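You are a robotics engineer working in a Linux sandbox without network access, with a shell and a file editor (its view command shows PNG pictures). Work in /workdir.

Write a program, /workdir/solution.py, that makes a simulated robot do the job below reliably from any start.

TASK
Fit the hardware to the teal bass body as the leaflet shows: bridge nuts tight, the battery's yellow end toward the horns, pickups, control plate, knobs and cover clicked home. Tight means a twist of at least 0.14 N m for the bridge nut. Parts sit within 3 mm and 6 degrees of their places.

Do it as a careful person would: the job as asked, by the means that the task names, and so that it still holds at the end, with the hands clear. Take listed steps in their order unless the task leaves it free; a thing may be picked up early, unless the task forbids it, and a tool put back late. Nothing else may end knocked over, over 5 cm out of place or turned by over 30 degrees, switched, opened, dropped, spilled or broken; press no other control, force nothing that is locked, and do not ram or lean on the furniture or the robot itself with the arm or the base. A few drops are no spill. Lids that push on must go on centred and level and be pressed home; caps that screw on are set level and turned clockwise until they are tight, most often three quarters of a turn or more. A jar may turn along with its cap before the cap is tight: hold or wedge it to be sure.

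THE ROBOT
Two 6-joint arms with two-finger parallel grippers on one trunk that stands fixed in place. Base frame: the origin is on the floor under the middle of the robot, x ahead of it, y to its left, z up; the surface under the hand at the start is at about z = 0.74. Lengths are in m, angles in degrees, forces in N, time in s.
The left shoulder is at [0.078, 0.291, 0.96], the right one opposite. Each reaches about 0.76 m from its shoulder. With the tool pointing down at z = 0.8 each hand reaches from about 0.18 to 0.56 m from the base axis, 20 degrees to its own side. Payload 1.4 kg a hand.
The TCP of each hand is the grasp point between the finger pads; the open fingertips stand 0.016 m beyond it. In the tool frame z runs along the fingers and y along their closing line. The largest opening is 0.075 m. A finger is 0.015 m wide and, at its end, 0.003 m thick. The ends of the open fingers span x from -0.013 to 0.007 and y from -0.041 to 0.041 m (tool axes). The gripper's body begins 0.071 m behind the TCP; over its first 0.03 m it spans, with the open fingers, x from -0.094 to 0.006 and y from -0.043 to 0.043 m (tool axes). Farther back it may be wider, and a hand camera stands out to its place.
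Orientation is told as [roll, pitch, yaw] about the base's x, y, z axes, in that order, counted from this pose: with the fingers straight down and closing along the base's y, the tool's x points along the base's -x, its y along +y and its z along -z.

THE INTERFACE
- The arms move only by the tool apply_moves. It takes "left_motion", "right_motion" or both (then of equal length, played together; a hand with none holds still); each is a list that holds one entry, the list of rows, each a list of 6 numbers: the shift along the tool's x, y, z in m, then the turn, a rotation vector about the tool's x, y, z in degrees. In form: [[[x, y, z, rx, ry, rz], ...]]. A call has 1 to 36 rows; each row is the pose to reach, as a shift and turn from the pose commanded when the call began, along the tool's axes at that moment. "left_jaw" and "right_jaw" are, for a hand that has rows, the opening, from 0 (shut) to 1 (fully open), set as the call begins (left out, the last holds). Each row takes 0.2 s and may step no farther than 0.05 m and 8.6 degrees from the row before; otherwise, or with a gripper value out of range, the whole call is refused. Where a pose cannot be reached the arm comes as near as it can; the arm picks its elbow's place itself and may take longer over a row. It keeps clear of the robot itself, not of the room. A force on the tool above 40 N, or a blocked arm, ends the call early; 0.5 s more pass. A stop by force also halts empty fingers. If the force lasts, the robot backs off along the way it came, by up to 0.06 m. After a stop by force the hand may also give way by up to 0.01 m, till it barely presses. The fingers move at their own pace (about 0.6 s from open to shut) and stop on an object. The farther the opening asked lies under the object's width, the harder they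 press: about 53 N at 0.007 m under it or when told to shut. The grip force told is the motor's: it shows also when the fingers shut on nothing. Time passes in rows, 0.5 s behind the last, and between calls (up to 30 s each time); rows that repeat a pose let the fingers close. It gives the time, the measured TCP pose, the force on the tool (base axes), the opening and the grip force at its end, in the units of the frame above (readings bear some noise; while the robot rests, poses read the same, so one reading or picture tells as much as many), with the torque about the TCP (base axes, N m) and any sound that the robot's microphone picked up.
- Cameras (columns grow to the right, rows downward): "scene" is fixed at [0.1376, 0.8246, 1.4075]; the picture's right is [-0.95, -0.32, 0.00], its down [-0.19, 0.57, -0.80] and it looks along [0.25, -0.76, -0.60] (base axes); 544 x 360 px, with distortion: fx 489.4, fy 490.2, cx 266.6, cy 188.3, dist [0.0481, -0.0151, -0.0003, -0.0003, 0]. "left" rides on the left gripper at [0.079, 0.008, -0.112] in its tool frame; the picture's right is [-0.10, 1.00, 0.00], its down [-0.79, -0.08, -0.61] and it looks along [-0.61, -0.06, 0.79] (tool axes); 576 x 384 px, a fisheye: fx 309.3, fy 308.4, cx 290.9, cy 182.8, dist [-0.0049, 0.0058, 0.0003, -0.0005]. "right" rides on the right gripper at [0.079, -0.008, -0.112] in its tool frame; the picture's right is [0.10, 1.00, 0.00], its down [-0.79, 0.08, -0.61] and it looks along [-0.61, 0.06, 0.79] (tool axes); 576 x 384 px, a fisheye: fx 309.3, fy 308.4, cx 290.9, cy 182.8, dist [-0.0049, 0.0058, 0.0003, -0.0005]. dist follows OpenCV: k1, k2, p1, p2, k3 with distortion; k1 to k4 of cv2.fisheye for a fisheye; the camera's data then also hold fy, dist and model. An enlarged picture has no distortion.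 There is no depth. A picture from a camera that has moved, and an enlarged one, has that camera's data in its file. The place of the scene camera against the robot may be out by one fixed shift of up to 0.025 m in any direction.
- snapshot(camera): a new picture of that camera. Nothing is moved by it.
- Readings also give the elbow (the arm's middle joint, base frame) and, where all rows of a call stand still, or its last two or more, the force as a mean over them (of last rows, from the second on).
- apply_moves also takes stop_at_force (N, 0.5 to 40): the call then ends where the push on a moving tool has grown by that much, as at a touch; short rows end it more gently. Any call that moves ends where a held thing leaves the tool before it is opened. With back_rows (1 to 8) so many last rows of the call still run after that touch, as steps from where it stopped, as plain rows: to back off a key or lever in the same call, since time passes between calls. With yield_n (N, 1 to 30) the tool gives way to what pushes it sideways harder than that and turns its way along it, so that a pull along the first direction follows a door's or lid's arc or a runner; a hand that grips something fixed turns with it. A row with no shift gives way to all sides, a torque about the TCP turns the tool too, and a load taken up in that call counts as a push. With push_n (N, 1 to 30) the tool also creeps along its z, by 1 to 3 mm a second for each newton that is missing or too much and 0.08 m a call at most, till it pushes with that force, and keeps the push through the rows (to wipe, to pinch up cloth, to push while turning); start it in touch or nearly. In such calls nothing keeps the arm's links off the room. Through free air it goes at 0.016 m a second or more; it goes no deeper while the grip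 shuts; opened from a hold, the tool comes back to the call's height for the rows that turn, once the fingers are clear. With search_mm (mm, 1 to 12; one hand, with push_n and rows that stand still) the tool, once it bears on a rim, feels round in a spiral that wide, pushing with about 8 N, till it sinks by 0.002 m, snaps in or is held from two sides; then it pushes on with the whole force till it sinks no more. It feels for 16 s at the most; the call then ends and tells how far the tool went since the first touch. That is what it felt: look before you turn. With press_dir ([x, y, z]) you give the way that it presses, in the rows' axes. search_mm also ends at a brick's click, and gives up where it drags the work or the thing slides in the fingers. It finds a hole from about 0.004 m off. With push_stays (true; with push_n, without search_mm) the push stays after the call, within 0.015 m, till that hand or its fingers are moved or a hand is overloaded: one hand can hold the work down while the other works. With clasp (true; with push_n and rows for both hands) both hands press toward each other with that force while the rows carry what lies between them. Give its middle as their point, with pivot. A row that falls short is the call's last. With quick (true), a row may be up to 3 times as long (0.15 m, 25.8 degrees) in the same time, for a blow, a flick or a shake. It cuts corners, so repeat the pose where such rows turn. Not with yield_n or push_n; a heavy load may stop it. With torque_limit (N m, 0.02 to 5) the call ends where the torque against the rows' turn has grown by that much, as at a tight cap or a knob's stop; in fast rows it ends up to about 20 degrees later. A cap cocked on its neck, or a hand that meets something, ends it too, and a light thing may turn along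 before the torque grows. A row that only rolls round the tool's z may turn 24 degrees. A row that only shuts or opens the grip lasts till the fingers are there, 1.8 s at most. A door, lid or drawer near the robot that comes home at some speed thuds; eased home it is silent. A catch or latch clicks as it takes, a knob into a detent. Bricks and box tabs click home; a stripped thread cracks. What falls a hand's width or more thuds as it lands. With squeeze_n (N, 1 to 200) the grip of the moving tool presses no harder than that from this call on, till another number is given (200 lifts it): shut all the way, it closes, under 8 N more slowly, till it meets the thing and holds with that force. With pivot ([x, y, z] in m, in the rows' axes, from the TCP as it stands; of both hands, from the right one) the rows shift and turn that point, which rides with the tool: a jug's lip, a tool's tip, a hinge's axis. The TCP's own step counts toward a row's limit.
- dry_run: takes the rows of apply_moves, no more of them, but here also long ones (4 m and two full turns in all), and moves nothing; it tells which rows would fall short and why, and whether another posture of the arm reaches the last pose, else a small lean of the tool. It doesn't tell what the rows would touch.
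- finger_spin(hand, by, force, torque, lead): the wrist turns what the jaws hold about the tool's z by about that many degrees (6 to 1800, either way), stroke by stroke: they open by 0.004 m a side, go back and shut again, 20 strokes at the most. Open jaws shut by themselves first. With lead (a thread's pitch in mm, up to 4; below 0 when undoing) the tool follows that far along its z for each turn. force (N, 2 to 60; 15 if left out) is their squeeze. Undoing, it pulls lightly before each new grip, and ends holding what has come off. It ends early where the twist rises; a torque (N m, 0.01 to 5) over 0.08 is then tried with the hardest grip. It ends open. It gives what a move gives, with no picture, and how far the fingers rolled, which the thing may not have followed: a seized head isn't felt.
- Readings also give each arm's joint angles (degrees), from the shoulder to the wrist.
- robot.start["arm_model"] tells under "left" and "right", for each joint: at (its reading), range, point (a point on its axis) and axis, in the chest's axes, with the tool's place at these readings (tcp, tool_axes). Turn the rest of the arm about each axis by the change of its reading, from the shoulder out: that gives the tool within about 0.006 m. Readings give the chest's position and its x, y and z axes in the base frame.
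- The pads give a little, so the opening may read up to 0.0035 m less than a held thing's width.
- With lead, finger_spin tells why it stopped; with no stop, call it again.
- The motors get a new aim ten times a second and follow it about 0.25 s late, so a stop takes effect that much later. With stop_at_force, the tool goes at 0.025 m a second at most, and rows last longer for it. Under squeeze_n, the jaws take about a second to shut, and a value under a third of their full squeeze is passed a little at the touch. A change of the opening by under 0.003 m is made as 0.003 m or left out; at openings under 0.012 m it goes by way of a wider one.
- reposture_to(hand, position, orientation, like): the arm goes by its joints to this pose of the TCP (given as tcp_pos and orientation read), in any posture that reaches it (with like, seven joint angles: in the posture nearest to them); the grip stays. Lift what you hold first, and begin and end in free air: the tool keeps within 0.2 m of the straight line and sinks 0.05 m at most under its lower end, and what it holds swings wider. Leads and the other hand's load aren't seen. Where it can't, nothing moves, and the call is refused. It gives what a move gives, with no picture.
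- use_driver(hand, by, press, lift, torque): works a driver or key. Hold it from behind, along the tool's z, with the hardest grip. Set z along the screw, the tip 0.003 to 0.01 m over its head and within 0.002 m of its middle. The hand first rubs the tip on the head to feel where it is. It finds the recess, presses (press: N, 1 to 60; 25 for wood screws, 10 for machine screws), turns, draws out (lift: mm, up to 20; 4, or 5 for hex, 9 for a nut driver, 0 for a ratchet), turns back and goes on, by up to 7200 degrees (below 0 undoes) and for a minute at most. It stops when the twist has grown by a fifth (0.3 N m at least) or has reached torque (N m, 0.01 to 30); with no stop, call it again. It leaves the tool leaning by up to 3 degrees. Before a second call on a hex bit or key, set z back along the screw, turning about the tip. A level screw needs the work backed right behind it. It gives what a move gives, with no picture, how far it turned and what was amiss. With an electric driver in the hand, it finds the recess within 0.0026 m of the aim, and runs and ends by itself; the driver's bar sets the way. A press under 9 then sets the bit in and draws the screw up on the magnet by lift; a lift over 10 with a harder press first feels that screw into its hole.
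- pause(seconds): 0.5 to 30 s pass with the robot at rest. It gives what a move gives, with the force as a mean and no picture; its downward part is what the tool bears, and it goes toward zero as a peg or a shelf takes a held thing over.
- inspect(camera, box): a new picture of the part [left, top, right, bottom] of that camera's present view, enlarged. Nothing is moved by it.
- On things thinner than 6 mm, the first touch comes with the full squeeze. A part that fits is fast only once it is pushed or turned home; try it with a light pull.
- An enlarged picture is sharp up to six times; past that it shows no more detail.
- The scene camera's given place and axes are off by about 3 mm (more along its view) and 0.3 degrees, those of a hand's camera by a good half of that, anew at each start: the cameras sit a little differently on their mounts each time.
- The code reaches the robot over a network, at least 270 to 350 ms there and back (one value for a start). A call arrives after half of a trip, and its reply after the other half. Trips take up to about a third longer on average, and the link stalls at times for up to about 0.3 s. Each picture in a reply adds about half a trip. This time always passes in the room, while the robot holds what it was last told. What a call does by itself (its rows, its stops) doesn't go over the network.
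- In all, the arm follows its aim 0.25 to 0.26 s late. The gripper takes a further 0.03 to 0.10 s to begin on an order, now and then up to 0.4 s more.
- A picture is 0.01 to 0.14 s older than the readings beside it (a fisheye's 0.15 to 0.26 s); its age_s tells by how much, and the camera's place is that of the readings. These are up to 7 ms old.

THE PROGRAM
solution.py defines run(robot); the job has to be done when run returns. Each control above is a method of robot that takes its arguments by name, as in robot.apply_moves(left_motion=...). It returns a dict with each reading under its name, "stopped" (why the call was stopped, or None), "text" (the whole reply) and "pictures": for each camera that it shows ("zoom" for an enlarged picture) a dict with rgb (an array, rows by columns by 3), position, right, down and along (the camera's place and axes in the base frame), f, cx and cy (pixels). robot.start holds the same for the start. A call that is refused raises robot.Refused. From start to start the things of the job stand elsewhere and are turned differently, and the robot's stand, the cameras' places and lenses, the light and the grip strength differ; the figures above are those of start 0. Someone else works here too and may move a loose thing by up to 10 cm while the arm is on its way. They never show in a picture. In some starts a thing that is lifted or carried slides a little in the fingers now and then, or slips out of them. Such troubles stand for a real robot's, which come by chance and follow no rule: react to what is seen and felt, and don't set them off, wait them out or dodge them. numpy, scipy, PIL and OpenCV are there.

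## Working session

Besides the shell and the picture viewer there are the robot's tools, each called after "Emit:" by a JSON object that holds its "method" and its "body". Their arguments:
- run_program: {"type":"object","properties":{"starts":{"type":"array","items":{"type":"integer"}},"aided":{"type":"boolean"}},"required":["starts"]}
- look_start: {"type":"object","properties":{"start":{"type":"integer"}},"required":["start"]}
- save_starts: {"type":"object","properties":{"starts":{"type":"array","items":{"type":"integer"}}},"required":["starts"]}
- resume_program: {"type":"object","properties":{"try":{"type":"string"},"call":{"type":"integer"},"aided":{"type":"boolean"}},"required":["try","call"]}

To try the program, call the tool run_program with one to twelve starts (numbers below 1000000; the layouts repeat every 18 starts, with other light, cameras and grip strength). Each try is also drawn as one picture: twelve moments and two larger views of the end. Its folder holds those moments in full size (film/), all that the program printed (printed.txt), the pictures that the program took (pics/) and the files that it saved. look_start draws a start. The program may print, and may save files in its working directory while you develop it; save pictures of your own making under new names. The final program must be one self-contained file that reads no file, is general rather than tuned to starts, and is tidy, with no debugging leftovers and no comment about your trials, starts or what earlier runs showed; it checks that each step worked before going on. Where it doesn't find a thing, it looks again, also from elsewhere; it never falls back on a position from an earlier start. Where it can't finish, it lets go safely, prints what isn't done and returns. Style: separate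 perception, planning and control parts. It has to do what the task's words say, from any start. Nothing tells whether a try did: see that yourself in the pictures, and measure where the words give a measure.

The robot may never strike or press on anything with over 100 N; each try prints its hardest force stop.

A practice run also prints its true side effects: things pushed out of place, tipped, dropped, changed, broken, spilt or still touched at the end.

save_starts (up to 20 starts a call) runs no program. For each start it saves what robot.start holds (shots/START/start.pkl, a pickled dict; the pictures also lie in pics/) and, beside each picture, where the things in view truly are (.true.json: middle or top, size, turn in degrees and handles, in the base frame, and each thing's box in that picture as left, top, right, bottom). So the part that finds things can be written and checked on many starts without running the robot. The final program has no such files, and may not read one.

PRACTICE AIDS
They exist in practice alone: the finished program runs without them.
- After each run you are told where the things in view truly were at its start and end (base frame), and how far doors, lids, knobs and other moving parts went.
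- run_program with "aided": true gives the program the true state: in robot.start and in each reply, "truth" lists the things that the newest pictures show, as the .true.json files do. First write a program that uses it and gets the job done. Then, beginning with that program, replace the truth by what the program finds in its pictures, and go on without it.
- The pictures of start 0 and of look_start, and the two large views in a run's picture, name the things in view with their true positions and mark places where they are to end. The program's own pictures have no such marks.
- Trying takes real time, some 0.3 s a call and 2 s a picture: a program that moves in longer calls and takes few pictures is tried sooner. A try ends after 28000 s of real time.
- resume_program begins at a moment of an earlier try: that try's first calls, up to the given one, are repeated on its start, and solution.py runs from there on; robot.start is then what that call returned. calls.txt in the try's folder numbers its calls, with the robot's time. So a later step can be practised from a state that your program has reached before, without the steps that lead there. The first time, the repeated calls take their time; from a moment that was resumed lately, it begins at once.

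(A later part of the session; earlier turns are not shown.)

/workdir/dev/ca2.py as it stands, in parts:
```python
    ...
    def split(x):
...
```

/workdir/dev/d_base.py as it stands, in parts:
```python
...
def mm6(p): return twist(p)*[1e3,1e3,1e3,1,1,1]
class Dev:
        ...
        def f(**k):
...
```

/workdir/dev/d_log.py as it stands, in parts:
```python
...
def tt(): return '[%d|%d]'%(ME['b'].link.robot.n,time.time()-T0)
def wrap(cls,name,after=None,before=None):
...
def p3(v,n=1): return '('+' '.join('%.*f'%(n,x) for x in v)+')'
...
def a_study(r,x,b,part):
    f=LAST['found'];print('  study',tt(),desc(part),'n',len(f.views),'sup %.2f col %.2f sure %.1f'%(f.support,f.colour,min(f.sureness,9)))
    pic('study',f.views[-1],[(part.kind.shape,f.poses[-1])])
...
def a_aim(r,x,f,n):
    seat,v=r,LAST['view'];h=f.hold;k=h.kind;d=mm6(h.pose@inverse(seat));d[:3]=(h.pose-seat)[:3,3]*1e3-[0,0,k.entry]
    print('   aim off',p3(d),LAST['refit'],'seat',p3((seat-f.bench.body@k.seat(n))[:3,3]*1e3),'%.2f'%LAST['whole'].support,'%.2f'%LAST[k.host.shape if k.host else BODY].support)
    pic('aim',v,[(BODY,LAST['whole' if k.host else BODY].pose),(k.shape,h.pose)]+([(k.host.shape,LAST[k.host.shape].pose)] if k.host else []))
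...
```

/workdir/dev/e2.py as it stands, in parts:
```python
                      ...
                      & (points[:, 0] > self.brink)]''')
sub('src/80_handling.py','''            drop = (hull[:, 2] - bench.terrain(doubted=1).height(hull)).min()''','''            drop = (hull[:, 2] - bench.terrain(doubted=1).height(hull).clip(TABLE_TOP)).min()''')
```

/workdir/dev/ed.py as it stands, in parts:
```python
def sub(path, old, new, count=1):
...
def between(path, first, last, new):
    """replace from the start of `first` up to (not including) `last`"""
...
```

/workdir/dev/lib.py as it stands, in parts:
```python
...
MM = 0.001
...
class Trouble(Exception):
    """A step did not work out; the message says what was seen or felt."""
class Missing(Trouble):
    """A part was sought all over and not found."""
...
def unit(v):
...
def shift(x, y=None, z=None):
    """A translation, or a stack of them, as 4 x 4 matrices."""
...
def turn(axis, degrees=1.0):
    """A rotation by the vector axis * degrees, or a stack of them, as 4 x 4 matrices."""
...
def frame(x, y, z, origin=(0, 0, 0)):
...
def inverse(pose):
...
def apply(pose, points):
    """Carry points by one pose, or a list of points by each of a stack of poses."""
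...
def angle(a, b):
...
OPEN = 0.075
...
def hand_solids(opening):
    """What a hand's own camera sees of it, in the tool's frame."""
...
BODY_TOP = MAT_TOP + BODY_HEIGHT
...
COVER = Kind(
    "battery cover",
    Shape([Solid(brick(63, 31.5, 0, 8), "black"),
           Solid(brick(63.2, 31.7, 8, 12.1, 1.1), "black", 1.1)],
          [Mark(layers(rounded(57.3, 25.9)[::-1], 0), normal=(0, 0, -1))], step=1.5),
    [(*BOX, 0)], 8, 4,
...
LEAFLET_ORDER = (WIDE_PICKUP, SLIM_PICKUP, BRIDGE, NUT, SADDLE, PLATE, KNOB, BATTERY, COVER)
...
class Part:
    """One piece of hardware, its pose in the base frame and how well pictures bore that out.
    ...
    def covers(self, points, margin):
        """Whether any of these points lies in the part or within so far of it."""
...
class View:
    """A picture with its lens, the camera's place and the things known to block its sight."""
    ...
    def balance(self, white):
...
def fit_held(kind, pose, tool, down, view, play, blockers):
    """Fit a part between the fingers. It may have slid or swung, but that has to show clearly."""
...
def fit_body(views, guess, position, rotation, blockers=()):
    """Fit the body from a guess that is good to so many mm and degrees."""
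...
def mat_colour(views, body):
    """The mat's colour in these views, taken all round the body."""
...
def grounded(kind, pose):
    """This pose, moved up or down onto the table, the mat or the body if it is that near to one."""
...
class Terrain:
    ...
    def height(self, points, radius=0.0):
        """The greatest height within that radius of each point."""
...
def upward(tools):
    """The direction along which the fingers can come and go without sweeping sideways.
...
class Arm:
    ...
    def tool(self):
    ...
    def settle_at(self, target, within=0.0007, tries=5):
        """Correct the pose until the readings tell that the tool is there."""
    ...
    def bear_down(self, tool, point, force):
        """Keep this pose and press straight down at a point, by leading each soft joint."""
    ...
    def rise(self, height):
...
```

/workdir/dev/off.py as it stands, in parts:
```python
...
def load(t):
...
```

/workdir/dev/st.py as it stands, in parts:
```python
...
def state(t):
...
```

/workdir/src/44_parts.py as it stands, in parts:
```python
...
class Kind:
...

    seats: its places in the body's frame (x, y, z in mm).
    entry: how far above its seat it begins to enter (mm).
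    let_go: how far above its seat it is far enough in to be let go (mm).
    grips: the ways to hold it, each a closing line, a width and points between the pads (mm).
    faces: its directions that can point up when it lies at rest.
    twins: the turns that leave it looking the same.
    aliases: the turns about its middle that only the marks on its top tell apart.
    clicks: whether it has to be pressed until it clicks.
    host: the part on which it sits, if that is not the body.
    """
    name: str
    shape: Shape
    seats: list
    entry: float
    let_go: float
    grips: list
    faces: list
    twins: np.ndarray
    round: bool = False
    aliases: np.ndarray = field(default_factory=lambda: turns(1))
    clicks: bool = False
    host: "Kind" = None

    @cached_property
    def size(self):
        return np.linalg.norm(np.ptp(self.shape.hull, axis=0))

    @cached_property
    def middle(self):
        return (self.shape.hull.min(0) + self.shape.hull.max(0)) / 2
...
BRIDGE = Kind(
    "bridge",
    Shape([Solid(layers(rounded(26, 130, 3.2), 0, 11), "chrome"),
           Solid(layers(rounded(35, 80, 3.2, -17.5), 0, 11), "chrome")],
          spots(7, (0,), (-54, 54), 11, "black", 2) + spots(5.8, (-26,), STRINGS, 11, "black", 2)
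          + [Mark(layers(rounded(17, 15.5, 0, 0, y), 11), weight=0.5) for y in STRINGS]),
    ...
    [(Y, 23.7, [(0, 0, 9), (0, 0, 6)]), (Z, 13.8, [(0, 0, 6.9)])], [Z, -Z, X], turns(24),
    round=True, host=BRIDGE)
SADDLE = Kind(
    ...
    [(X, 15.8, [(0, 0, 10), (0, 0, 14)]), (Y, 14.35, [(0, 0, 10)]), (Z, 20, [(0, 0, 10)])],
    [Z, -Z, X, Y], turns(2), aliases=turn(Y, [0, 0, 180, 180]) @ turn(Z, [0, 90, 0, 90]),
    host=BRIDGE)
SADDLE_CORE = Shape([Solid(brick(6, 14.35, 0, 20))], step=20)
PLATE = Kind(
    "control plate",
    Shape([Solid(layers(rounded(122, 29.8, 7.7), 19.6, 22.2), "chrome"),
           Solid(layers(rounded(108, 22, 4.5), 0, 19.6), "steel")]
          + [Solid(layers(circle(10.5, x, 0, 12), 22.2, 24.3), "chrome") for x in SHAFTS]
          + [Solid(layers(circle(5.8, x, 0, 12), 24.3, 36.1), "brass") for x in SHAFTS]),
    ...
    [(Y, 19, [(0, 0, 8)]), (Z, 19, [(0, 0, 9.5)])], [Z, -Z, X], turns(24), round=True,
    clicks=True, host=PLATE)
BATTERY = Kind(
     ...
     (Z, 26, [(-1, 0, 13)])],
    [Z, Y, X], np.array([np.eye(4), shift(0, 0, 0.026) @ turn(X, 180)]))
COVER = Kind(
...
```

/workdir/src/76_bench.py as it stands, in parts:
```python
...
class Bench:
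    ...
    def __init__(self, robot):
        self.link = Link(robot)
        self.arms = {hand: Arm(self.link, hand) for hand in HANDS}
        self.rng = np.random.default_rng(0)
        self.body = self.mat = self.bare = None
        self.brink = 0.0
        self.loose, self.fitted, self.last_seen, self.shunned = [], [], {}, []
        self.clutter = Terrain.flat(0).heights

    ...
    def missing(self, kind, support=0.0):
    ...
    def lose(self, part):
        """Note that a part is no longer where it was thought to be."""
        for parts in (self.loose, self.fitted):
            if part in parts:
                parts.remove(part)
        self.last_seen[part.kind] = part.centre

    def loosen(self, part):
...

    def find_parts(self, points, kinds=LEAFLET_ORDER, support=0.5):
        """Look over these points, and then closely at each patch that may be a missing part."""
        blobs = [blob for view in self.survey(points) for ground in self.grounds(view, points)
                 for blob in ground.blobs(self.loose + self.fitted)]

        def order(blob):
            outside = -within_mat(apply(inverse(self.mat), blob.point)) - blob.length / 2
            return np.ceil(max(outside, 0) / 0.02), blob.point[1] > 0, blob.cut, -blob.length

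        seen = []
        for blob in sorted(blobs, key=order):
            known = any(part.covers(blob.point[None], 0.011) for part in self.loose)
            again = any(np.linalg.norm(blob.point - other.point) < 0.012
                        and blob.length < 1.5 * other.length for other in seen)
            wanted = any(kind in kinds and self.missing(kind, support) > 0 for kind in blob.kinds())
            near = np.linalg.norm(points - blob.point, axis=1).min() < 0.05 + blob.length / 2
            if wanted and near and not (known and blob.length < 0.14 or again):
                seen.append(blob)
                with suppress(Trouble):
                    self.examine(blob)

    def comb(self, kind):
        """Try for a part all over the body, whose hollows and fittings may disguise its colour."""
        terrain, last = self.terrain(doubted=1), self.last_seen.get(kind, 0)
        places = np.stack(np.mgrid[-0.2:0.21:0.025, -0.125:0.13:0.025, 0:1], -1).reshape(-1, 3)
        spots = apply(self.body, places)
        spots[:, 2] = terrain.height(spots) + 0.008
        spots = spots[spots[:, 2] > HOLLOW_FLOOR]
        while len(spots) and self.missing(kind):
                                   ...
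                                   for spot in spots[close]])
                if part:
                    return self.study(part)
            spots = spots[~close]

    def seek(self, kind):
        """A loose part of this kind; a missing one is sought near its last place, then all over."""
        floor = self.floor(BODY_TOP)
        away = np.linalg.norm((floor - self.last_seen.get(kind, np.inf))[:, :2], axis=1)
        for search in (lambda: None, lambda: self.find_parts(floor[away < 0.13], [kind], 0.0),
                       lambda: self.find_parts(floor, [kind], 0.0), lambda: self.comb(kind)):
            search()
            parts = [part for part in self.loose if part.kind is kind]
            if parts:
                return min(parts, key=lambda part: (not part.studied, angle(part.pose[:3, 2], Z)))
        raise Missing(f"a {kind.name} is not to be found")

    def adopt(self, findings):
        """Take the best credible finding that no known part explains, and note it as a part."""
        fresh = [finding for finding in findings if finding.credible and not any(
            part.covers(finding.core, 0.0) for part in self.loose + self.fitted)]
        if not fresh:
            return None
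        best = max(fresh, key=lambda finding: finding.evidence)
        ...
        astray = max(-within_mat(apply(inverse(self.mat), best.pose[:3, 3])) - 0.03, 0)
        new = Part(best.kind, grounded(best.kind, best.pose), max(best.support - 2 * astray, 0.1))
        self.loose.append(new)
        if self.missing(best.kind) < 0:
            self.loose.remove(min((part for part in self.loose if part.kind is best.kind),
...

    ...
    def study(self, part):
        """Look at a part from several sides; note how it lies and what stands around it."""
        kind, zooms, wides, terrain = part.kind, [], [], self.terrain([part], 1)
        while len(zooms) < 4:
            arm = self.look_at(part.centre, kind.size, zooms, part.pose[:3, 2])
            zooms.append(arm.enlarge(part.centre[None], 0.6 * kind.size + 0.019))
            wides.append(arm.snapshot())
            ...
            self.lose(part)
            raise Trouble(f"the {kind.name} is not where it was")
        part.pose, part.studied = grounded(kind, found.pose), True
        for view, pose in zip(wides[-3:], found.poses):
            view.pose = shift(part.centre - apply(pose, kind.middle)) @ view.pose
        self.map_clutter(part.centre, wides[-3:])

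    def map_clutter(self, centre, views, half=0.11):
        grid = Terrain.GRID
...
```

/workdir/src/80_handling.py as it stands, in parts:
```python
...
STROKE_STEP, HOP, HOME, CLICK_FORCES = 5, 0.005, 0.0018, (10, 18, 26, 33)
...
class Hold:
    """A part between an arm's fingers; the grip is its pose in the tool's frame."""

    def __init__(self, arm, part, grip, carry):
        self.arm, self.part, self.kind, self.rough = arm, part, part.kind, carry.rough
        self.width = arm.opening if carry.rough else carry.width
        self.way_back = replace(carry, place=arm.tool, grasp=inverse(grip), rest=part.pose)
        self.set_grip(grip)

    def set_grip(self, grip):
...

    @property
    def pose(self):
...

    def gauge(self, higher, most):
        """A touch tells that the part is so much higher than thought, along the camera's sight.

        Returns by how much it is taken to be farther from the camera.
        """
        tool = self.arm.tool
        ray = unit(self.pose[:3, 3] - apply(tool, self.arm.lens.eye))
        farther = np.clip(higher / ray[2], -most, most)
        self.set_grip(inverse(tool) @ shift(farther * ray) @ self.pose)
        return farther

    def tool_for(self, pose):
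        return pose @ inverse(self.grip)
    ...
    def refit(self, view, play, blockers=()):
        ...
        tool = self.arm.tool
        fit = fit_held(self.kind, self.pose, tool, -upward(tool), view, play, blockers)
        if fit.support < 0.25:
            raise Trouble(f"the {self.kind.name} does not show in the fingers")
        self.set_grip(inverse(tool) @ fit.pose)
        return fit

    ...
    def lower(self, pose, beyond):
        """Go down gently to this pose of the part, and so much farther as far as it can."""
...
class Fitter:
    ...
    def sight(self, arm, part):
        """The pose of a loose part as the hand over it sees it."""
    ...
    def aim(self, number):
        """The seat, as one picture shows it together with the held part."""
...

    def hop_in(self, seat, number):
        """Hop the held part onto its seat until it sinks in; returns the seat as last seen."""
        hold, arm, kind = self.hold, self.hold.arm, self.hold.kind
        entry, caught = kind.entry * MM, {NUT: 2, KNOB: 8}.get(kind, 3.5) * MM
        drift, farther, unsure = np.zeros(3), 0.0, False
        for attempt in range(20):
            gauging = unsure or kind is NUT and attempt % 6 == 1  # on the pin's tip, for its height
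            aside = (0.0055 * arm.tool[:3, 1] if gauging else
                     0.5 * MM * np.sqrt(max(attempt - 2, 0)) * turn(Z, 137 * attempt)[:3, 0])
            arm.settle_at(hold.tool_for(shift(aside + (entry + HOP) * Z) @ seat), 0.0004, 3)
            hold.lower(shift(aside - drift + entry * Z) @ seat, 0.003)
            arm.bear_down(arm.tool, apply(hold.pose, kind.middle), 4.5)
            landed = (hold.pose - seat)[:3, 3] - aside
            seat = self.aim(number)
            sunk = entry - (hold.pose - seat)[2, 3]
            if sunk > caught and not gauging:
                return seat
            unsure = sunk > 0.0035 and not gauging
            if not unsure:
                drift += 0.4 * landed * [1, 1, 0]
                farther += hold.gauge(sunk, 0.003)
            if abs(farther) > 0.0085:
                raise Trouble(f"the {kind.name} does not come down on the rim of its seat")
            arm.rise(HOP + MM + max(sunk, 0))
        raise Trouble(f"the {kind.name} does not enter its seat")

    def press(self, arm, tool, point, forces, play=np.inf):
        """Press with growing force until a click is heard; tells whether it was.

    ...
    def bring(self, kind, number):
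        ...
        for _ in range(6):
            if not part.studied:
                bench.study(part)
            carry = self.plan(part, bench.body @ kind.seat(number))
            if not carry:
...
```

```bash
cd /workdir && cat dev/st.py; sed -n 1,256p src/60_terrain.py | sed -n '1,125p'; sed -n '/^def sight_body/,/^def /p' src/54_body.py | head -40
```

```text
import sys;sys.path.insert(0,'/workdir/dev')
from util import *
import __main__,lib;__main__.__dict__.update(vars(lib))
exec(open('/workdir/dev/d_base.py').read())
def state(t):
    f=sorted(glob.glob('/workdir/dev/states/%s_*'%t),key=os.path.getmtime)[-1]
    with open(f,'rb') as fh:
        start,n=pickle.load(fh);u=U(fh);u.robot=None;b,_=u.load()
    vars(b).setdefault("brink",b.mat[0,3]-.198);b.settle(b.body,b.mat);return b
def pit(t): return int(round(np.degrees(np.arcsin(t[2,0]))))
def hmap(T,centre=None,half=.12,scale=4,pts=None,top=.81):
    h=T.heights;im=cv2.applyColorMap((np.clip((h-.735)/(top-.735),0,1)*255).astype(np.uint8),cv2.COLORMAP_TURBO)[...,::-1]
    if centre is None: centre,half,scale=np.array([.45,0,0]),np.array([.35,.62,0]),2
    (x0,y0),(x1,y1)=(T.GRID.index(centre+s*np.array(half)) for s in(-1,1))
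    im=cv2.resize(np.ascontiguousarray(im[x0:x1,y0:y1]),None,fx=scale,fy=scale,interpolation=cv2.INTER_NEAREST)
    for p in ([] if pts is None else pts):
        c=((p[:2]-T.GRID.LOW)/T.GRID.cell-[x0,y0])*scale;cv2.circle(im,(int(c[1]),int(c[0])),1,(255,255,255),-1)
    return im[::-1,::-1]
def show(c): return '%s c%.1f w%.0f o%.0f %d>%d %s'%(c.hand,c.cost,c.width*1e3,c.opening*1e3,pit(c.pick),pit(c.place),'' if c.rest is None else (c.rest[:3,3]*1e3).round())
def load_view(b,run,name):
    d=json.load(open(f'/workdir/runs/{run}/pics/{name}.json'));d['rgb']=cv2.imread(f'/workdir/runs/{run}/pics/{name}.png')[...,::-1].copy()
    hand=name.split('_')[1];arm=b.arms[hand];v=View(d)
    told=inverse(arm.mount)@arm.lens.pose
    v.hand,v.read,v.white=hand,v.pose@inverse(told),arm.white;v.local=arm.lens.pose
    q=arm.kinematics.ideal.solve(v.read);v.pose=arm.kinematics.forward(q+arm.kinematics.error(q))@v.local
    v.blockers=[(shape,inverse(v.local)@pose) for shape,pose in hand_solids(OPEN)]
    return v
def snaps(run,lo=0,hi=1e9):
    n=[os.path.basename(f)[:-4] for f in glob.glob(f'/workdir/runs/{run}/pics/*.png') if 'zoom' not in f and 'scene' not in f]
    return sorted([x for x in n if lo<=int(x.split('_')[0])<=hi],key=lambda x:int(x.split('_')[0]))
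def ld(f):
    d,bl,it=pickle.load(open(f,'rb'));v=View.__new__(View);vars(v).update(d);v.cache={}
    v.blockers=[(s,p) for (s,_),p in zip(hand_solids(OPEN),bl)];return v,it
# ======================================================================================
# Planning: room for the arm
# ======================================================================================

def from_platform(points):
    """How far each point is from the robot's platform."""
    box = PLATFORM.solids[0].corners
    return np.linalg.norm(points - np.clip(points, box.min(0), box.max(0)), axis=-1)


def near_overhang(points, radius):
    """Which points are within that radius of the platform's front, which overhangs the table."""
    near = np.abs(points[..., 0] - PLATFORM_FRONT + 0.01) < 0.01 + radius
    near[near] = from_platform(points[near]) < radius
    return near


class Terrain:
    """The height of what stands in each cell of the workplace, and tool poses that fared ill."""

    GRID = Grid(0.002)

    def __init__(self, heights, shunned=()):
        self.heights, self.shunned, self.cache = heights, shunned, {}

    @classmethod
    def flat(cls, height):
        return cls(np.full(cls.GRID.shape, height, np.float32))

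    @classmethod
    def around(cls, mat, body, brink):
        """The table, the mat, the leaflet, the robot's platform and the bare body."""
        ground = cls.flat(TABLE_TOP).plus([(MAT, mat), (LEAFLET, mat), (SURROUNDINGS, mat),
                                           (PLATFORM_CORE, np.eye(4))])
        off_table = cls.GRID.points(0)[..., 0] < brink - 0.004
        ground.heights[off_table & (ground.heights < MAT_TOP)] = 0.6
        along = unit(np.gradient(BODY_OUTLINE, axis=0))
        outline = BODY_OUTLINE + BODY_FILLET * along[:, ::-1] * [1, -1]
        for points, top in [(outline, BODY_TOP), *product(HOLLOWS, [HOLLOW_FLOOR])]:
            cls.GRID.fill(ground.heights, apply(body, layers(points, 0) * MM), top)
        return ground.plus([(BODY, body)])

    def plus(self, placed):
        """This terrain with some shapes standing in it."""
        heights, grid = self.heights.copy(), self.GRID
        for shape, pose in placed:
            for solid in shape.solids:
                corners, pad = apply(pose, solid.corners), solid.radius + grid.cell
                (x0, y0), (x1, y1) = (grid.index(p) for p in (corners.min(0) - pad,
                                                              corners.max(0) + pad))
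                places = grid.place(np.stack(np.mgrid[x0:x1 + 1, y0:y1 + 1], -1))
                planes = solid.planes @ inverse(pose)
                rise = np.where(np.abs(planes[:, 2]) < 1e-6, 1e-6, planes[:, 2])
                spare = 0.4 * grid.cell * np.linalg.norm(planes[:, :2], axis=1)
                levels = (spare - planes[:, 3] - places @ planes[:, :2].T) / rise
                top = np.where(rise > 0, levels, np.inf).min(-1)
                inside = top >= np.where(rise < 0, levels, -np.inf).max(-1)
                patch = heights[x0:x1 + 1, y0:y1 + 1]
                patch[inside] = np.maximum(patch, top)[inside]
        return Terrain(heights, self.shunned)

    def height(self, points, radius=0.0):
        """The greatest height within that radius of each point."""
        cells = round(radius / self.GRID.cell)
        if cells not in self.cache:
            pool = 1 if cells < 5 else 2 if cells < 12 else 4
            heights = cv2.dilate(self.heights, np.ones((pool, pool), np.uint8), anchor=(0, 0))
            disc = cv2.getStructuringElement(cv2.MORPH_ELLIPSE, (2 * (cells // pool) + 1,) * 2)
            self.cache[cells] = (Grid(pool * self.GRID.cell),
                                 cv2.dilate(heights[::pool, ::pool], disc))
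        grid, heights = self.cache[cells]
        return heights[grid.index(points)]

    def clears(self, points, radius, rise=None):
        """Whether all points of each set keep that far from the terrain, sideways and upward."""
        above = points[..., 2] - self.height(points, radius) > (radius if rise is None else rise)
        return (above & ~near_overhang(points, radius)).all(-1)

    def hides(self, eyes, points, margin=0.0):
        """Whether the terrain stands in the way from an eye to a point; tall things count wider."""
        share = np.linspace(0.17, 0.95, 26)[:, None] ** 2
        way = points[..., None, :] + (eyes - points)[..., None, :] * share
        wide = self.height(way, 0.006)
        heights = np.where(wide > BODY_TOP + 0.05, wide, self.height(way))
        return ((way[..., 2] < heights + margin - 0.002) | near_overhang(way, 0.005)).any(-1)

    def level_room(self, height):
        """For each cell, how far the ground around it stays level at that height."""
        even = (np.abs(self.heights - height) < 0.001).astype(np.uint8)
        return cv2.distanceTransform(even, cv2.DIST_L2, 5) * self.GRID.cell


def dotted(corners, spacing):
    """Points along a line through these corners (mm)."""
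    return MM * np.vstack([np.linspace(a, b, 2 + int(np.linalg.norm(np.subtract(b, a)) / spacing))
                           for a, b in zip(corners, corners[1:])])


FINGER_END = np.vstack([dotted([(7, top, -10), (7, tip, 16), (-7, tip, 16), (-25, top, -10)], 4)
                        for tip, top in ((0, 0), (2.4, 6.8))]
                       + [dotted([(0, 3, 12), (-9, 6.8, -10)], 5)])
FINGER_ROOT = np.vstack([dotted([(7, y2, -60), (7, y1, -27), (7, y0, -12), (-27, y0, -12),
                                 (-41, y1, -27), (-70, y2, -41), (-95, y2, -44)], 9)
                         for y0, y1, y2 in ((0, 1, 3), (7, 13.5, 24))])
HAND_BLOCK = np.vstack([dotted([(7, 45, z), (7, -45, z), (-95, -45, z), (-95, 45, z), (7, 45, z)],
                               14) for z in (-60, -82)])
CAMERA_STALK = dotted([(85, 0, -121), (0, 0, -125)], 20)
HAND_MOTOR = dotted([(-44, 0, -105), (-44, 0, -180)], 25)
FINGER_GUARD = dotted([(7, 2, 14), (7, 5, -10), (6, 25, -55), (6, 25, -70), (-92, 25, -70),
                       (-92, 25, -55), (-25, 5, -10), (-7, 2, 14)], 6)
CAMERA_GUARD = apply(shift(0.085, 0, -0.125) @ turn(Y, -37.6),
                     np.array(list(product((-1, 0, 1), repeat=3))) * (15, 9, 11) * MM)


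def finger_points(tools, points, opening):
    half = np.asarray(opening, float).reshape(-1, 1, 1) / 2 * tools[:, None, :3, 1]
    return np.concatenate([apply(tools, points) + half,
                           apply(tools, points * [1, -1, 1]) - half], 1)


def hand_fits(terrain, tools, opening, margin=0.0):
    """Whether the hand is clear at each of these poses; the fingertips may come very near."""
    opening = np.broadcast_to(opening, len(tools))
    fits = np.ones(len(tools), bool)
    for points, on_finger, radius, rise in (
def sight_body(views, guess, position, rotation):
    """The body in these views, from the guess or else by a search; None if it is not there."""
    def trials():
        if guess is not None:
            yield fit_body(views, guess, position, rotation)
        spot = spot_body(views[:1], BODY_TOP)
        if spot is not None:
            for dx, dy in ((0, 0), (1, 1), (-1, -1), (1, -1), (-1, 1)):
                yield fit_body(views, shift(dx * 0.012, dy * 0.012, 0) @ spot, 20, 4)
    return next((fit for fit in trials() if fit.support > 0.6 and fit.length > 0.35), None)


def guess_mat(body):
```

```bash
cd /workdir && sed -n 1,215p src/50_views.py; sed -n 1,81p src/40_models.py | grep -n "BOX\|STUD\|HOLLOW\|BODY_BLOCK\|BODY =" 
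```

```text
# ======================================================================================
# Perception: pictures, and fitting shapes to their edges
# ======================================================================================

class View:
    """A picture with its lens, the camera's place and the things known to block its sight."""

    def __init__(self, picture):
        self.rgb = np.asarray(picture["rgb"])
        self.size = np.array(self.rgb.shape[1::-1])
        u, _, v = np.linalg.svd(np.array([picture[k] for k in ("right", "down", "along")], float))
        self.pose = frame(*(u @ v), picture["position"])
        self.focal = np.array([picture["f"], picture.get("fy", picture["f"])], float)
        self.centre = np.array([picture["cx"], picture["cy"]], float)
        self.lens, self.dist = picture.get("model"), np.array(picture.get("dist", []), float)
        self.hand = self.read = self.local = None
        self.blockers = []
        self.white = np.ones(3)
        self.cache = {}

    @property
    def eye(self):
        return self.pose[:3, 3]

    def _pixels(self, local):
        x, y, z, k = local[..., 0], local[..., 1], local[..., 2], self.dist
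        if self.lens == "fisheye":
            r = np.hypot(x, y) + 1e-12
            t = np.arctan2(r, z)
            gain = t * np.polyval(np.r_[k[::-1], 1], t * t) / r
            return np.stack([x * gain, y * gain], -1) * self.focal + self.centre
        x, y = x / np.maximum(z, 1e-4), y / np.maximum(z, 1e-4)
        if self.lens:
            r = np.minimum(x * x + y * y, 1.5)
            gain = 1 + r * (k[0] + r * (k[1] + r * k[4]))
            x, y = (x * gain + 2 * k[2] * x * y + k[3] * (r + 2 * x * x),
                    y * gain + 2 * k[3] * x * y + k[2] * (r + 2 * y * y))
        return np.stack([x, y], -1) * self.focal + self.centre

    def project(self, points):
        return self._pixels((np.asarray(points, float) - self.eye) @ self.pose[:3, :3])

    def rays(self, pixels):
        """Directions (base axes) in which these pixels look."""
        flat = (np.asarray(pixels, float) - self.centre) / self.focal
        guess = flat.copy()
        for _ in range(5):
            r = np.linalg.norm(guess, axis=-1, keepdims=True) + 1e-12
            local = np.concatenate([guess * np.sin(r) / r, np.cos(r)] if self.lens == "fisheye"
                                   else [guess, np.ones_like(r)], -1)
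            guess += flat - (self._pixels(local) - self.centre) / self.focal
        return unit(local) @ self.pose[:3, :3].T

    def ground(self, pixels, height):
        """Where these pixels lie on the level at that height."""
        rays = self.rays(pixels)
        return self.eye + rays * (height - self.eye[2]) / np.minimum(rays[..., 2:], -0.05)

    def scale(self, point):
        """Pixels per metre at that point."""
        local = apply(inverse(self.pose), point)
        depth = np.linalg.norm(local) if self.lens == "fisheye" else max(local[2], 0.02)
        return self.focal[0] / depth

    def shows(self, points, border=3, blockers=()):
        pixels = self.project(points)
        seen = ((pixels > border) & (pixels < self.size - 1 - border)).all(-1)
        mine = [(shape, self.pose @ pose, 1.5 * MM) for shape, pose in self.blockers]
        for shape, pose, margin in mine + list(blockers):
            if seen.any():
                back = inverse(pose)
                seen[seen] = ~shape.hides(apply(back, self.eye), apply(back, points[seen]), margin)
        return seen

    def clear(self):
        """The pixels that the camera's own hand does not cover."""
        if "clear" not in self.cache:
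            columns, rows = (np.arange(1.5, n, 4) for n in self.size)
            far = self.eye + self.rays(np.stack(np.meshgrid(columns, rows), -1).reshape(-1, 2))
            mask = self.shows(far, 0).reshape(len(rows), -1).astype(np.uint8)
            mask = cv2.erode(mask, np.ones((3, 3), np.uint8))
            self.cache["clear"] = cv2.resize(mask, tuple(self.size.tolist())) > 0
        return self.cache["clear"]

    def balance(self, white):
        self.white, self.cache = white, {}

    def smooth(self, octave):
        """The picture in balanced colours, blurred for steps of 2 ** octave pixels."""
        if octave not in self.cache:
            image = self.rgb.astype(np.float32) * (self.white.mean() / self.white).astype("f")
            self.cache[octave] = cv2.GaussianBlur(image, (0, 0), 0.55 * 2 ** octave)
        return self.cache[octave]


def sample(image, pixels):
    flat = np.asarray(pixels, np.float32).reshape(-1, 2)
    count = len(flat)
    flat = np.vstack([flat, np.zeros((256 - count % 256, 2), np.float32)]).reshape(-1, 256, 2)
    values = cv2.remap(image, flat, None, cv2.INTER_LINEAR, borderMode=cv2.BORDER_REPLICATE)
    return values.reshape((-1,) + image.shape[2:])[:count].reshape(
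        np.shape(pixels)[:-1] + image.shape[2:])


@dataclass
class Match:
    """Edges of a picture found across the edges of a shape: three for each sample."""
    pixels: np.ndarray
    normal: np.ndarray
    slope: np.ndarray
    offset: np.ndarray
    strength: np.ndarray
    weight: np.ndarray
    grain: float


def match_edges(view, shape, pose, span, pivot, blockers=()):
    """Search the picture within span (m) of each edge; slope is in pixels per m and radian."""
    edges = shape.edges(apply(inverse(pose), view.eye))
    points = apply(pose, edges.points)
    keep = view.shows(points, 3, blockers)
    if keep.sum() < 4:
        return None
    edges, points = edges[keep], points[keep]
    pixels = view.project(points)
    lens = np.stack([view.project(points + 1e-4 * axis) - pixels for axis in (X, Y, Z)], -1) / 1e-4
    scale = np.median(np.linalg.norm(lens, axis=(1, 2))) / np.sqrt(2)
    along = np.einsum("nij,nj->ni", lens, edges.along @ pose[:3, :3].T)
    length = np.linalg.norm(along, axis=1)
    along = unit(along)
    normal = along[:, ::-1] * [1, -1]
    outward = np.einsum("nij,nj->ni", lens, edges.outward @ pose[:3, :3].T)
    normal *= np.where((normal * outward).sum(1, keepdims=True) < 0, -1, 1)
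    push = np.einsum("ni,nij->nj", normal, lens)
    slope = np.c_[push, np.cross(points - pivot, push)]

    reach = max(3.0, span * scale)
    octave = int(np.clip(np.log2(reach / 7), 0, 3))
    stride = 2 ** octave
    count = int(np.ceil(reach / stride))
    steps = np.arange(-count - 2, count + 3) * stride
    sideways = np.array([-1, 0, 1]) * np.clip(shape.step * scale / 3, 1, 4)
    profile = sample(view.smooth(octave), pixels[:, None, None] + steps[:, None, None]
                     * normal[:, None, None] + sideways[:, None] * along[:, None, None]).mean(2)
    change = (profile[:, 2:] - profile[:, :-2]) / 2
    size = np.linalg.norm(change, axis=2) / np.sqrt(3)
    before, here, after = size[:, :-2], size[:, 1:-1], size[:, 2:]
    floor = 1.0 + 0.022 * profile[:, 2:-2].mean(2)
    strength = here ** 2 / (here ** 2 + floor ** 2) * (0.8 + 0.2 * here / (here + 8 * floor))
    strength *= (here >= before) & (here > after)
    strength *= np.where(np.einsum("nsc,nc->ns", change[:, 1:-1], edges.contrast) < 0, 0.15, 1)
    fine = 0.5 * (before - after) / np.minimum(before - 2 * here + after, -1e-6)
    offset = steps[2:-2] + stride * np.clip(fine, -0.5, 0.5)
    best = np.argsort(-strength * np.exp(-0.5 * (offset / reach) ** 2), 1)[:, :3]
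    weight = edges.weight * np.minimum(length / scale, 1)
    return Match(pixels, normal, slope, np.take_along_axis(offset, best, 1),
                 np.take_along_axis(strength, best, 1), weight,
                 max(0.6 * stride, 0.12 * MM * scale))


@dataclass
class Fit:
    """A fitted pose, the share of its edges that the pictures bear out, and how sure it is."""
    pose: np.ndarray
    support: float = 0.0
    length: float = 0.0
    information: np.ndarray = field(default_factory=lambda: np.zeros((6, 6)))


def doubt(position, rotation, axes=np.eye(4)):
    """Information matrix of a pose known to so many mm and degrees along these axes."""
    sigma = np.r_[np.broadcast_to(position, 3) * MM, np.radians(np.broadcast_to(rotation, 3))]
    both = np.kron(np.eye(2), axes[:3, :3])
    return both @ np.diag(sigma ** -2.0) @ both.T


def fit_shape(shape, guess, views, prior, spans, pivot=None, blockers=(), start=None):
    """Move a shape until its edges lie on those of the pictures, searching so many mm."""
    pivot = guess[:3, 3] if pivot is None else pivot

    def placed(move):
        return shift(pivot + move[:3]) @ turn(np.degrees(move[3:])) @ shift(-pivot) @ guess

    move = np.zeros(6)
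    if start is not None:
        change = start @ inverse(guess)
        move = np.r_[apply(change, pivot) - pivot, np.radians(twist(change)[3:])]
    result = Fit(placed(move))
    for span in spans:
        matches = [match_edges(view, shape, placed(move), span * MM, pivot + move[:3], blockers)
                   for view in views]
        matches = [match for match in matches if match]
        if not matches:
            return Fit(placed(move))
        slope, offset, strength, weight = (np.concatenate([getattr(m, k) for m in matches])
                                           for k in ("slope", "offset", "strength", "weight"))
        grain = np.concatenate([np.full(len(m.weight), m.grain) for m in matches])
        wide = span * MM * np.linalg.norm(slope[:, :3], axis=1)
        step = np.zeros(6)
        for share in (0.6, 0.4, 0.25, 0.15, 0.1):
            sigma = np.maximum(share * wide, 1.3 * grain)[:, None]
            miss = offset - (slope @ step)[:, None]
            odds = strength * np.exp(-0.5 * (miss / sigma) ** 2)
            belief = odds / (odds.sum(1, keepdims=True) + 0.25)
            trust = weight / (1.5 * np.maximum(grain, 0.5 * sigma[:, 0])) ** 2
            information = (slope * (trust * belief.sum(1))[:, None]).T @ slope
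            pull = slope.T @ (trust * (belief * miss).sum(1)) - prior @ (move + step)
            step += np.linalg.solve(information + prior, pull)
        move += step
        miss = (offset - (slope @ step)[:, None]) / (2 * grain[:, None])
        borne = (strength * np.exp(-0.5 * miss ** 2)).max(1)
        result = Fit(placed(move), borne @ weight / weight.sum(), weight.sum() * shape.step,
                     information)
    return result

52:HOLLOWS = CAVITIES + [NECK_POCKET]
53:STUDS, STUD_HEIGHT = [(-135.5, -54), (-135.5, 54)], 20.5
54:BOX, BOX_HEIGHT = (-75.5, 95), 8
56:BODY = Shape(
57:    [Solid(layers(circle(4.8, *stud, 12), 0, STUD_HEIGHT), "chrome") for stud in STUDS]
58:    + [Solid(brick(56.1, 24.7, 0, BOX_HEIGHT, 0, *BOX), "black")],
62:       Mark(layers(rounded(50.5, 19.1, 0, *BOX), BOX_HEIGHT), "black")], step=2.5)
63:BODY_BLOCK = Shape([Solid(layers(BODY_OUTLINE[::4] * 1.03, -40, 0))], step=50)
70:HOLLOW_FLOOR = BODY_TOP - 0.02
```

```bash
cd /workdir/dev && cat > /tmp/e1.py <<'E'
from ed import *
H='src/80_handling.py'
sub(H,'''        self.way_back = replace(carry, place=arm.tool, grasp=inverse(grip), rest=part.pose)
''','''        self.way_back = replace(carry, place=arm.tool, grasp=inverse(grip), rest=part.pose)
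        self.bias = np.zeros(3)
''')
sub(H,'''    """A part between an arm's fingers; the grip is its pose in the tool's frame."""
''','''    """A part between an arm's fingers; the grip is its pose in the tool's frame.

    The bias is how far touches have found it to be from where the pictures show it.
    """
''')
between(H,'    def gauge(self, higher, most):','    def tool_for(self, pose):','''    def gauge(self, higher, most):
        """A touch tells that the part is so much higher than thought, along the camera's sight."""
        ray = unit(self.grip[:3, 3] - self.arm.lens.eye)
        move = ray * np.clip(higher / (self.arm.tool[2, :3] @ ray), -most, most)
        self.bias = self.bias + move
        self.set_grip(shift(move) @ self.grip)
        if np.linalg.norm(self.bias) > 0.0085:
            raise Trouble(f"the {self.kind.name} does not come down on the rim of its seat")

''')
sub(H,'''        fit = fit_held(self.kind, self.pose, tool, -upward(tool), view, play, blockers)
''','''        seen = tool @ shift(-self.bias) @ self.grip
        fit = fit_held(self.kind, seen, tool, -upward(tool), view, play, blockers)
''')
sub(H,'''        self.set_grip(inverse(tool) @ fit.pose)
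''','''        self.set_grip(shift(self.bias) @ inverse(tool) @ fit.pose)
''')
between(H,'    def hop_in(self, seat, number):','    def press(self, arm, tool, point, forces','''    def hop_in(self, seat, number):
        """Hop the held part onto its seat until it sinks in; returns the seat as last seen.

        A small part is first set down beside the way in, to feel how high the rim holds it.
        """
        hold, arm, kind = self.hold, self.hold.arm, self.hold.kind
        entry, caught, drift, rim = kind.entry * MM, kind.caught * MM, np.zeros(3), np.inf
        for attempt in range(20):
            feeling = kind.beside is not None and attempt % 6 == 0
            aside = (0.0055 * (arm.tool if kind.round else seat)[:3, :3] @ kind.beside if feeling
                     else 0.5 * MM * np.sqrt(max(attempt - 3, 0)) * turn(Z, 137 * attempt)[:3, 0])
            arm.settle_at(hold.tool_for(shift(aside + (entry + HOP) * Z) @ seat),
                          0.001 if feeling else 0.0004, 3)
            hold.lower(shift(aside - drift + entry * Z) @ seat, 0.003)
            arm.bear_down(arm.tool, apply(hold.pose, kind.middle), 4.5)
            landed = (hold.pose - seat)[:3, 3] - aside
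            seat = self.aim(number)
            seen, felt = entry - (hold.pose - seat)[2, 3], rim - arm.tool[2, 3]
            if feeling or kind.beside is None and seen < caught:
                hold.gauge(seen, 0.009 if feeling else 0.003)
                rim = arm.tool[2, 3]
            elif seen > caught / 2 and felt > caught:
                return seat
            drift += 0.4 * landed * [1, 1, 0] * (not feeling)
            arm.rise(HOP + MM + max(entry - (hold.pose - seat)[2, 3], 0))
        raise Trouble(f"the {kind.name} does not enter its seat")

''')
P='src/44_parts.py'
sub(P,'''    clicks: whether it has to be pressed until it clicks.
''','''    caught: how far below the rim it is surely on its way in (mm).
    beside: the side on which it can be set on the rim, if pictures tell too little of its height.
    clicks: whether it has to be pressed until it clicks.
''')
sub(P,'''    clicks: bool = False
''','''    caught: float = 3.5
    beside: np.ndarray = None
    clicks: bool = False
''')
sub(P,"    round=True, host=BRIDGE)","    round=True, caught=2, beside=Y, host=BRIDGE)")
sub(P,'''@ turn(Z, [0, 90, 0, 90]),
    host=BRIDGE)''','''@ turn(Z, [0, 90, 0, 90]),
    beside=X, host=BRIDGE)''')
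sub(P,"    clicks=True, host=PLATE)","    caught=5, beside=Y, clicks=True, host=PLATE)")
sub(P,"@ turn(X, 180)]))","@ turn(X, 180)]), caught=5, beside=Y)")
E
cat ed.py; PYTHONPATH=. python3 /tmp/e1.py; grep -n "gauge" ../src/*.py d_*.py
```

```text
def sub(path, old, new, count=1):
    path='/workdir/'+path
    t=open(path).read()
    assert t.count(old)==count, (path, old, t.count(old))
    open(path,'w').write(t.replace(old,new))
def between(path, first, last, new):
    """replace from the start of `first` up to (not including) `last`"""
    path='/workdir/'+path
    t=open(path).read()
    assert t.count(first)==1, (path, first, t.count(first))
    a=t.index(first);b=len(t) if last is None else t.index(last,a)
    open(path,'w').write(t[:a]+new+t[b:])
../src/80_handling.py:41:    def gauge(self, higher, most):
../src/80_handling.py:251:            hold.gauge((hooked(seat, corner, 5, touching) - hold.pose)[2, 3], 0.005)
../src/80_handling.py:281:                hold.gauge(seen, 0.009 if feeling else 0.003)
d_cover.py:10:            arm.relax();arm.rise(.016-(hold.pose-seat)[2,3]);hold.gauge(.002*(-1)**(k//2),.01);seat=f.aim(0)
d_log.py:54:wrap(Hold,'gauge',lambda r,x,h,*a:h.kind is COVER and print('   gauge %.1f'%(r*1e3)))
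```

```bash
cd /workdir/dev && cat > /tmp/e2.py <<'E'
from ed import *
B='src/76_bench.py';H='src/80_handling.py'
sub(B,"self.loose, self.fitted, self.last_seen, self.shunned = [], [], {}, []","self.loose, self.fitted, self.last_seen, self.shunned, self.decoys = [], [], {}, [], []")
sub(B,"def find_parts(self, points, kinds=LEAFLET_ORDER, support=0.5):","def find_parts(self, points, kinds=LEAFLET_ORDER):")
sub(B,"self.missing(kind, support) > 0 for","self.missing(kind, 0.5) > 0 for")
sub(B,'''        self.last_seen[part.kind] = part.centre
''','''        if part.support > 0.5:
            self.last_seen[part.kind] = part.centre
''')
sub(B,'''                if part:
                    return self.study(part)
''','''                if part and self.study(part):
                    return
''')
between(B,'    def seek(self, kind):','    def adopt(self, findings):','''    def seek(self, kind):
        """A loose part of this kind; a missing one is sought near its last place, then all over."""
        floor = self.floor(BODY_TOP)

        def nearby():
            away = np.linalg.norm((floor - self.last_seen.get(kind, np.inf))[:, :2], axis=1)
            self.find_parts(floor[away < 0.13], [kind])

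        for search in (lambda: None, nearby, lambda: self.find_parts(floor, [kind]),
                       lambda: self.comb(kind)):
            search()
            for part in sorted((part for part in self.loose if part.kind is kind), key=lambda part:
                               (not part.studied, part.support < 0.5, angle(part.pose[:3, 2], Z))):
                if part.studied or self.study(part):
                    return part
        raise Missing(f"a {kind.name} is not to be found")

''')
sub(B,'''        new = Part(best.kind, grounded(best.kind, best.pose), max(best.support - 2 * astray, 0.1))
''','''        new = Part(best.kind, grounded(best.kind, best.pose), max(best.support - 2 * astray, 0.1))
        new.support *= 0.6 ** sum(new.covers(decoy[None], 0.012) for decoy in self.decoys)
''')
sub(B,'''        """Look at a part from several sides; note how it lies and what stands around it."""
''','''        """Look at a part from several sides; note how it lies and what stands around it.

        Tells whether the part is there.
        """
''')
sub(B,'''            raise Trouble(f"the {kind.name} is not where it was")
        part.pose, part.studied = grounded(kind, found.pose), True
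''','''            self.decoys.append(part.centre)
            return False
        part.pose, part.support, part.studied = grounded(kind, found.pose), 1.0, True
''')
sub(B,'''        self.map_clutter(part.centre, wides[-3:])
''','''        self.map_clutter(part.centre, wides[-3:])
        return True
''')
sub(H,'''            if not part.studied:
                bench.study(part)
''','''            if not (part.studied or bench.study(part)):
                raise Trouble(f"the {kind.name} is not where it was")
''')
sub('dev/d_log.py',"""wrap(Hold,'gauge',lambda r,x,h,*a:h.kind is COVER and print('   gauge %.1f'%(r*1e3)))""","""wrap(Hold,'gauge',lambda r,x,h,*a:print('   gauge bias',p3(h.bias*1e3),'z %.1f'%(h.arm.tool[2,3]*1e3)))""")
sub('dev/d_log.py',"""print('   aim off',p3(d),""","""print('   aim off',p3(d),'z %.1f'%(h.arm.tool[2,3]*1e3),""")
sub('dev/d_log.py',"print('  study',tt(),","print('  study' if r else '  NOT STUDIED',tt(),")
E
PYTHONPATH=. python3 /tmp/e2.py && cd .. && python3 dev/build.py && cd dev && for r in "051_start129 1170 1280" "051_start127 1345 1365" "051_start131 1570 1600"; do set -- $r; ls ../runs/$1/pics | grep png | sort -n | awk -F_ -v a=$2 -v b=$3 '$1>=a && $1<=b' | sed 's/.png//' | tr '\n' ' '; echo; done; ls -t states | head -3
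```

```text
1173_left 1176_zoom 1179_zoom 1181_zoom 1194_zoom 1196_zoom 1199_zoom 1204_left 1206_zoom 1207_left 1210_zoom 1211_left 1213_zoom 1214_left 1219_left 1221_left 1224_left 1229_right 1233_zoom 1236_left 1239_left 1241_left 1245_left 1247_left 1250_left 1252_left 1255_right 1257_right 1260_right 1262_right 1264_right 1266_right 1268_right 1272_zoom 1274_zoom 1277_zoom 1280_zoom 
1346_zoom 1348_zoom 1352_right 1354_zoom 1355_right 1357_zoom 1358_right 1360_zoom 1361_right 1365_right 
1571_left 1573_zoom 1576_zoom 1578_zoom 1583_left 1585_zoom 1586_left 1589_zoom 1590_left 1592_zoom 1593_left 1597_left 1599_left 
2750.1_5021_1390_8879_1942_-4496_9745.pkl
2626.7_4952_1466_8584_1902_-4506_9698.pkl
2508.1_3007_2153_8483_1917_-4466_9708.pkl
```

```bash
cd /workdir/dev && cat > ak0.py <<'E'
# build offline cases of parts askew in their seats from the final-build run 051
from st import *
import copy as cp
b=state('2750.1')
def raw(run,name):
    d=json.load(open(f'/workdir/runs/{run}/pics/{name}.json'));d['rgb']=cv2.imread(f'/workdir/runs/{run}/pics/{name}.png')[...,::-1].copy();return View(d)
def case(run,xy,yaw,pairs):
    body=shift(*xy,BODY_TOP)@turn(Z,yaw)@shift(.0016,.0029,0);out=[]
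    for z,w in pairs:
        zoom,wide=raw(run,'%d_zoom'%z),raw(run,w);hand=w.split('_')[1];local=b.arms[hand].lens.pose
        for v,l in((zoom,local@inverse(wide.pose)@zoom.pose),(wide,local)):
            v.hand,v.local=hand,l;v.blockers=[(s,inverse(l)@p) for s,p in hand_solids(OPEN)]
        fit=max((fit_body([wide],shift(dx,dy,0)@body,20,4) for dx in(-.015,0,.015) for dy in(-.015,0,.015)),key=lambda f:f.support)
        c=body@inverse(fit.pose);print(run,z,'sup %.2f'%fit.support,mm6(c).round(1))
        zoom.pose=c@zoom.pose;wide.pose=c@wide.pose;out.append((zoom,wide))
    white=mat_colour([w for _,w in out],body);print(white)
    vs=[]
    for z,w in out:
        z.balance(white);vs.append(({k:x for k,x in vars(z).items() if k not in('cache','blockers')},[p for _,p in z.blockers]))
    return body,vs
C={'bat131':case('051_start131',(.465,-.02),-92,[(1585,'1586_left'),(1589,'1590_left'),(1592,'1593_left')]),
   'bat129':case('051_start129',(.443,-.024),-90,[(1206,'1207_left'),(1210,'1211_left'),(1213,'1214_left')]),
   'sad127':case('051_start127',(.4925,-.124),-90,[(1354,'1355_right'),(1357,'1358_right'),(1360,'1361_right')])}
pickle.dump(C,open('/workdir/dev/askew.pkl','wb'))
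E
OMP_NUM_THREADS=1 python3 ak0.py
```

```text
051_start131 1585 sup 0.50 [ 5.7 14.2 -4.3  1.1 -0.4  0.7]
051_start131 1589 sup 0.45 [ 6.2 15.6 -3.8  1.3 -0.4  0.4]
051_start131 1592 sup 0.55 [-2.  15.4 -1.2  1.6  0.1  0.8]
[138. 126. 104.]
051_start129 1206 sup 0.41 [-62.1   2.5  32.5   0.7   4.5   1.8]
051_start129 1210 sup 0.52 [-53.7  -4.3  26.2   0.3   3.5   2. ]
051_start129 1213 sup 0.44 [-45.9   6.7  17.3   0.7   3.    1.4]
[148.  139.5 125.5]
051_start127 1354 sup 0.61 [ 1.7  2.   0.8 -0.8 -0.1 -2.3]
051_start127 1357 sup 0.69 [30.8 26.8 -7.3  1.2 -2.1 -1.4]
051_start127 1360 sup 0.71 [ 8.8 17.5 -2.9  0.4 -0.9 -1.9]
[160.  147.5 119.5]
```

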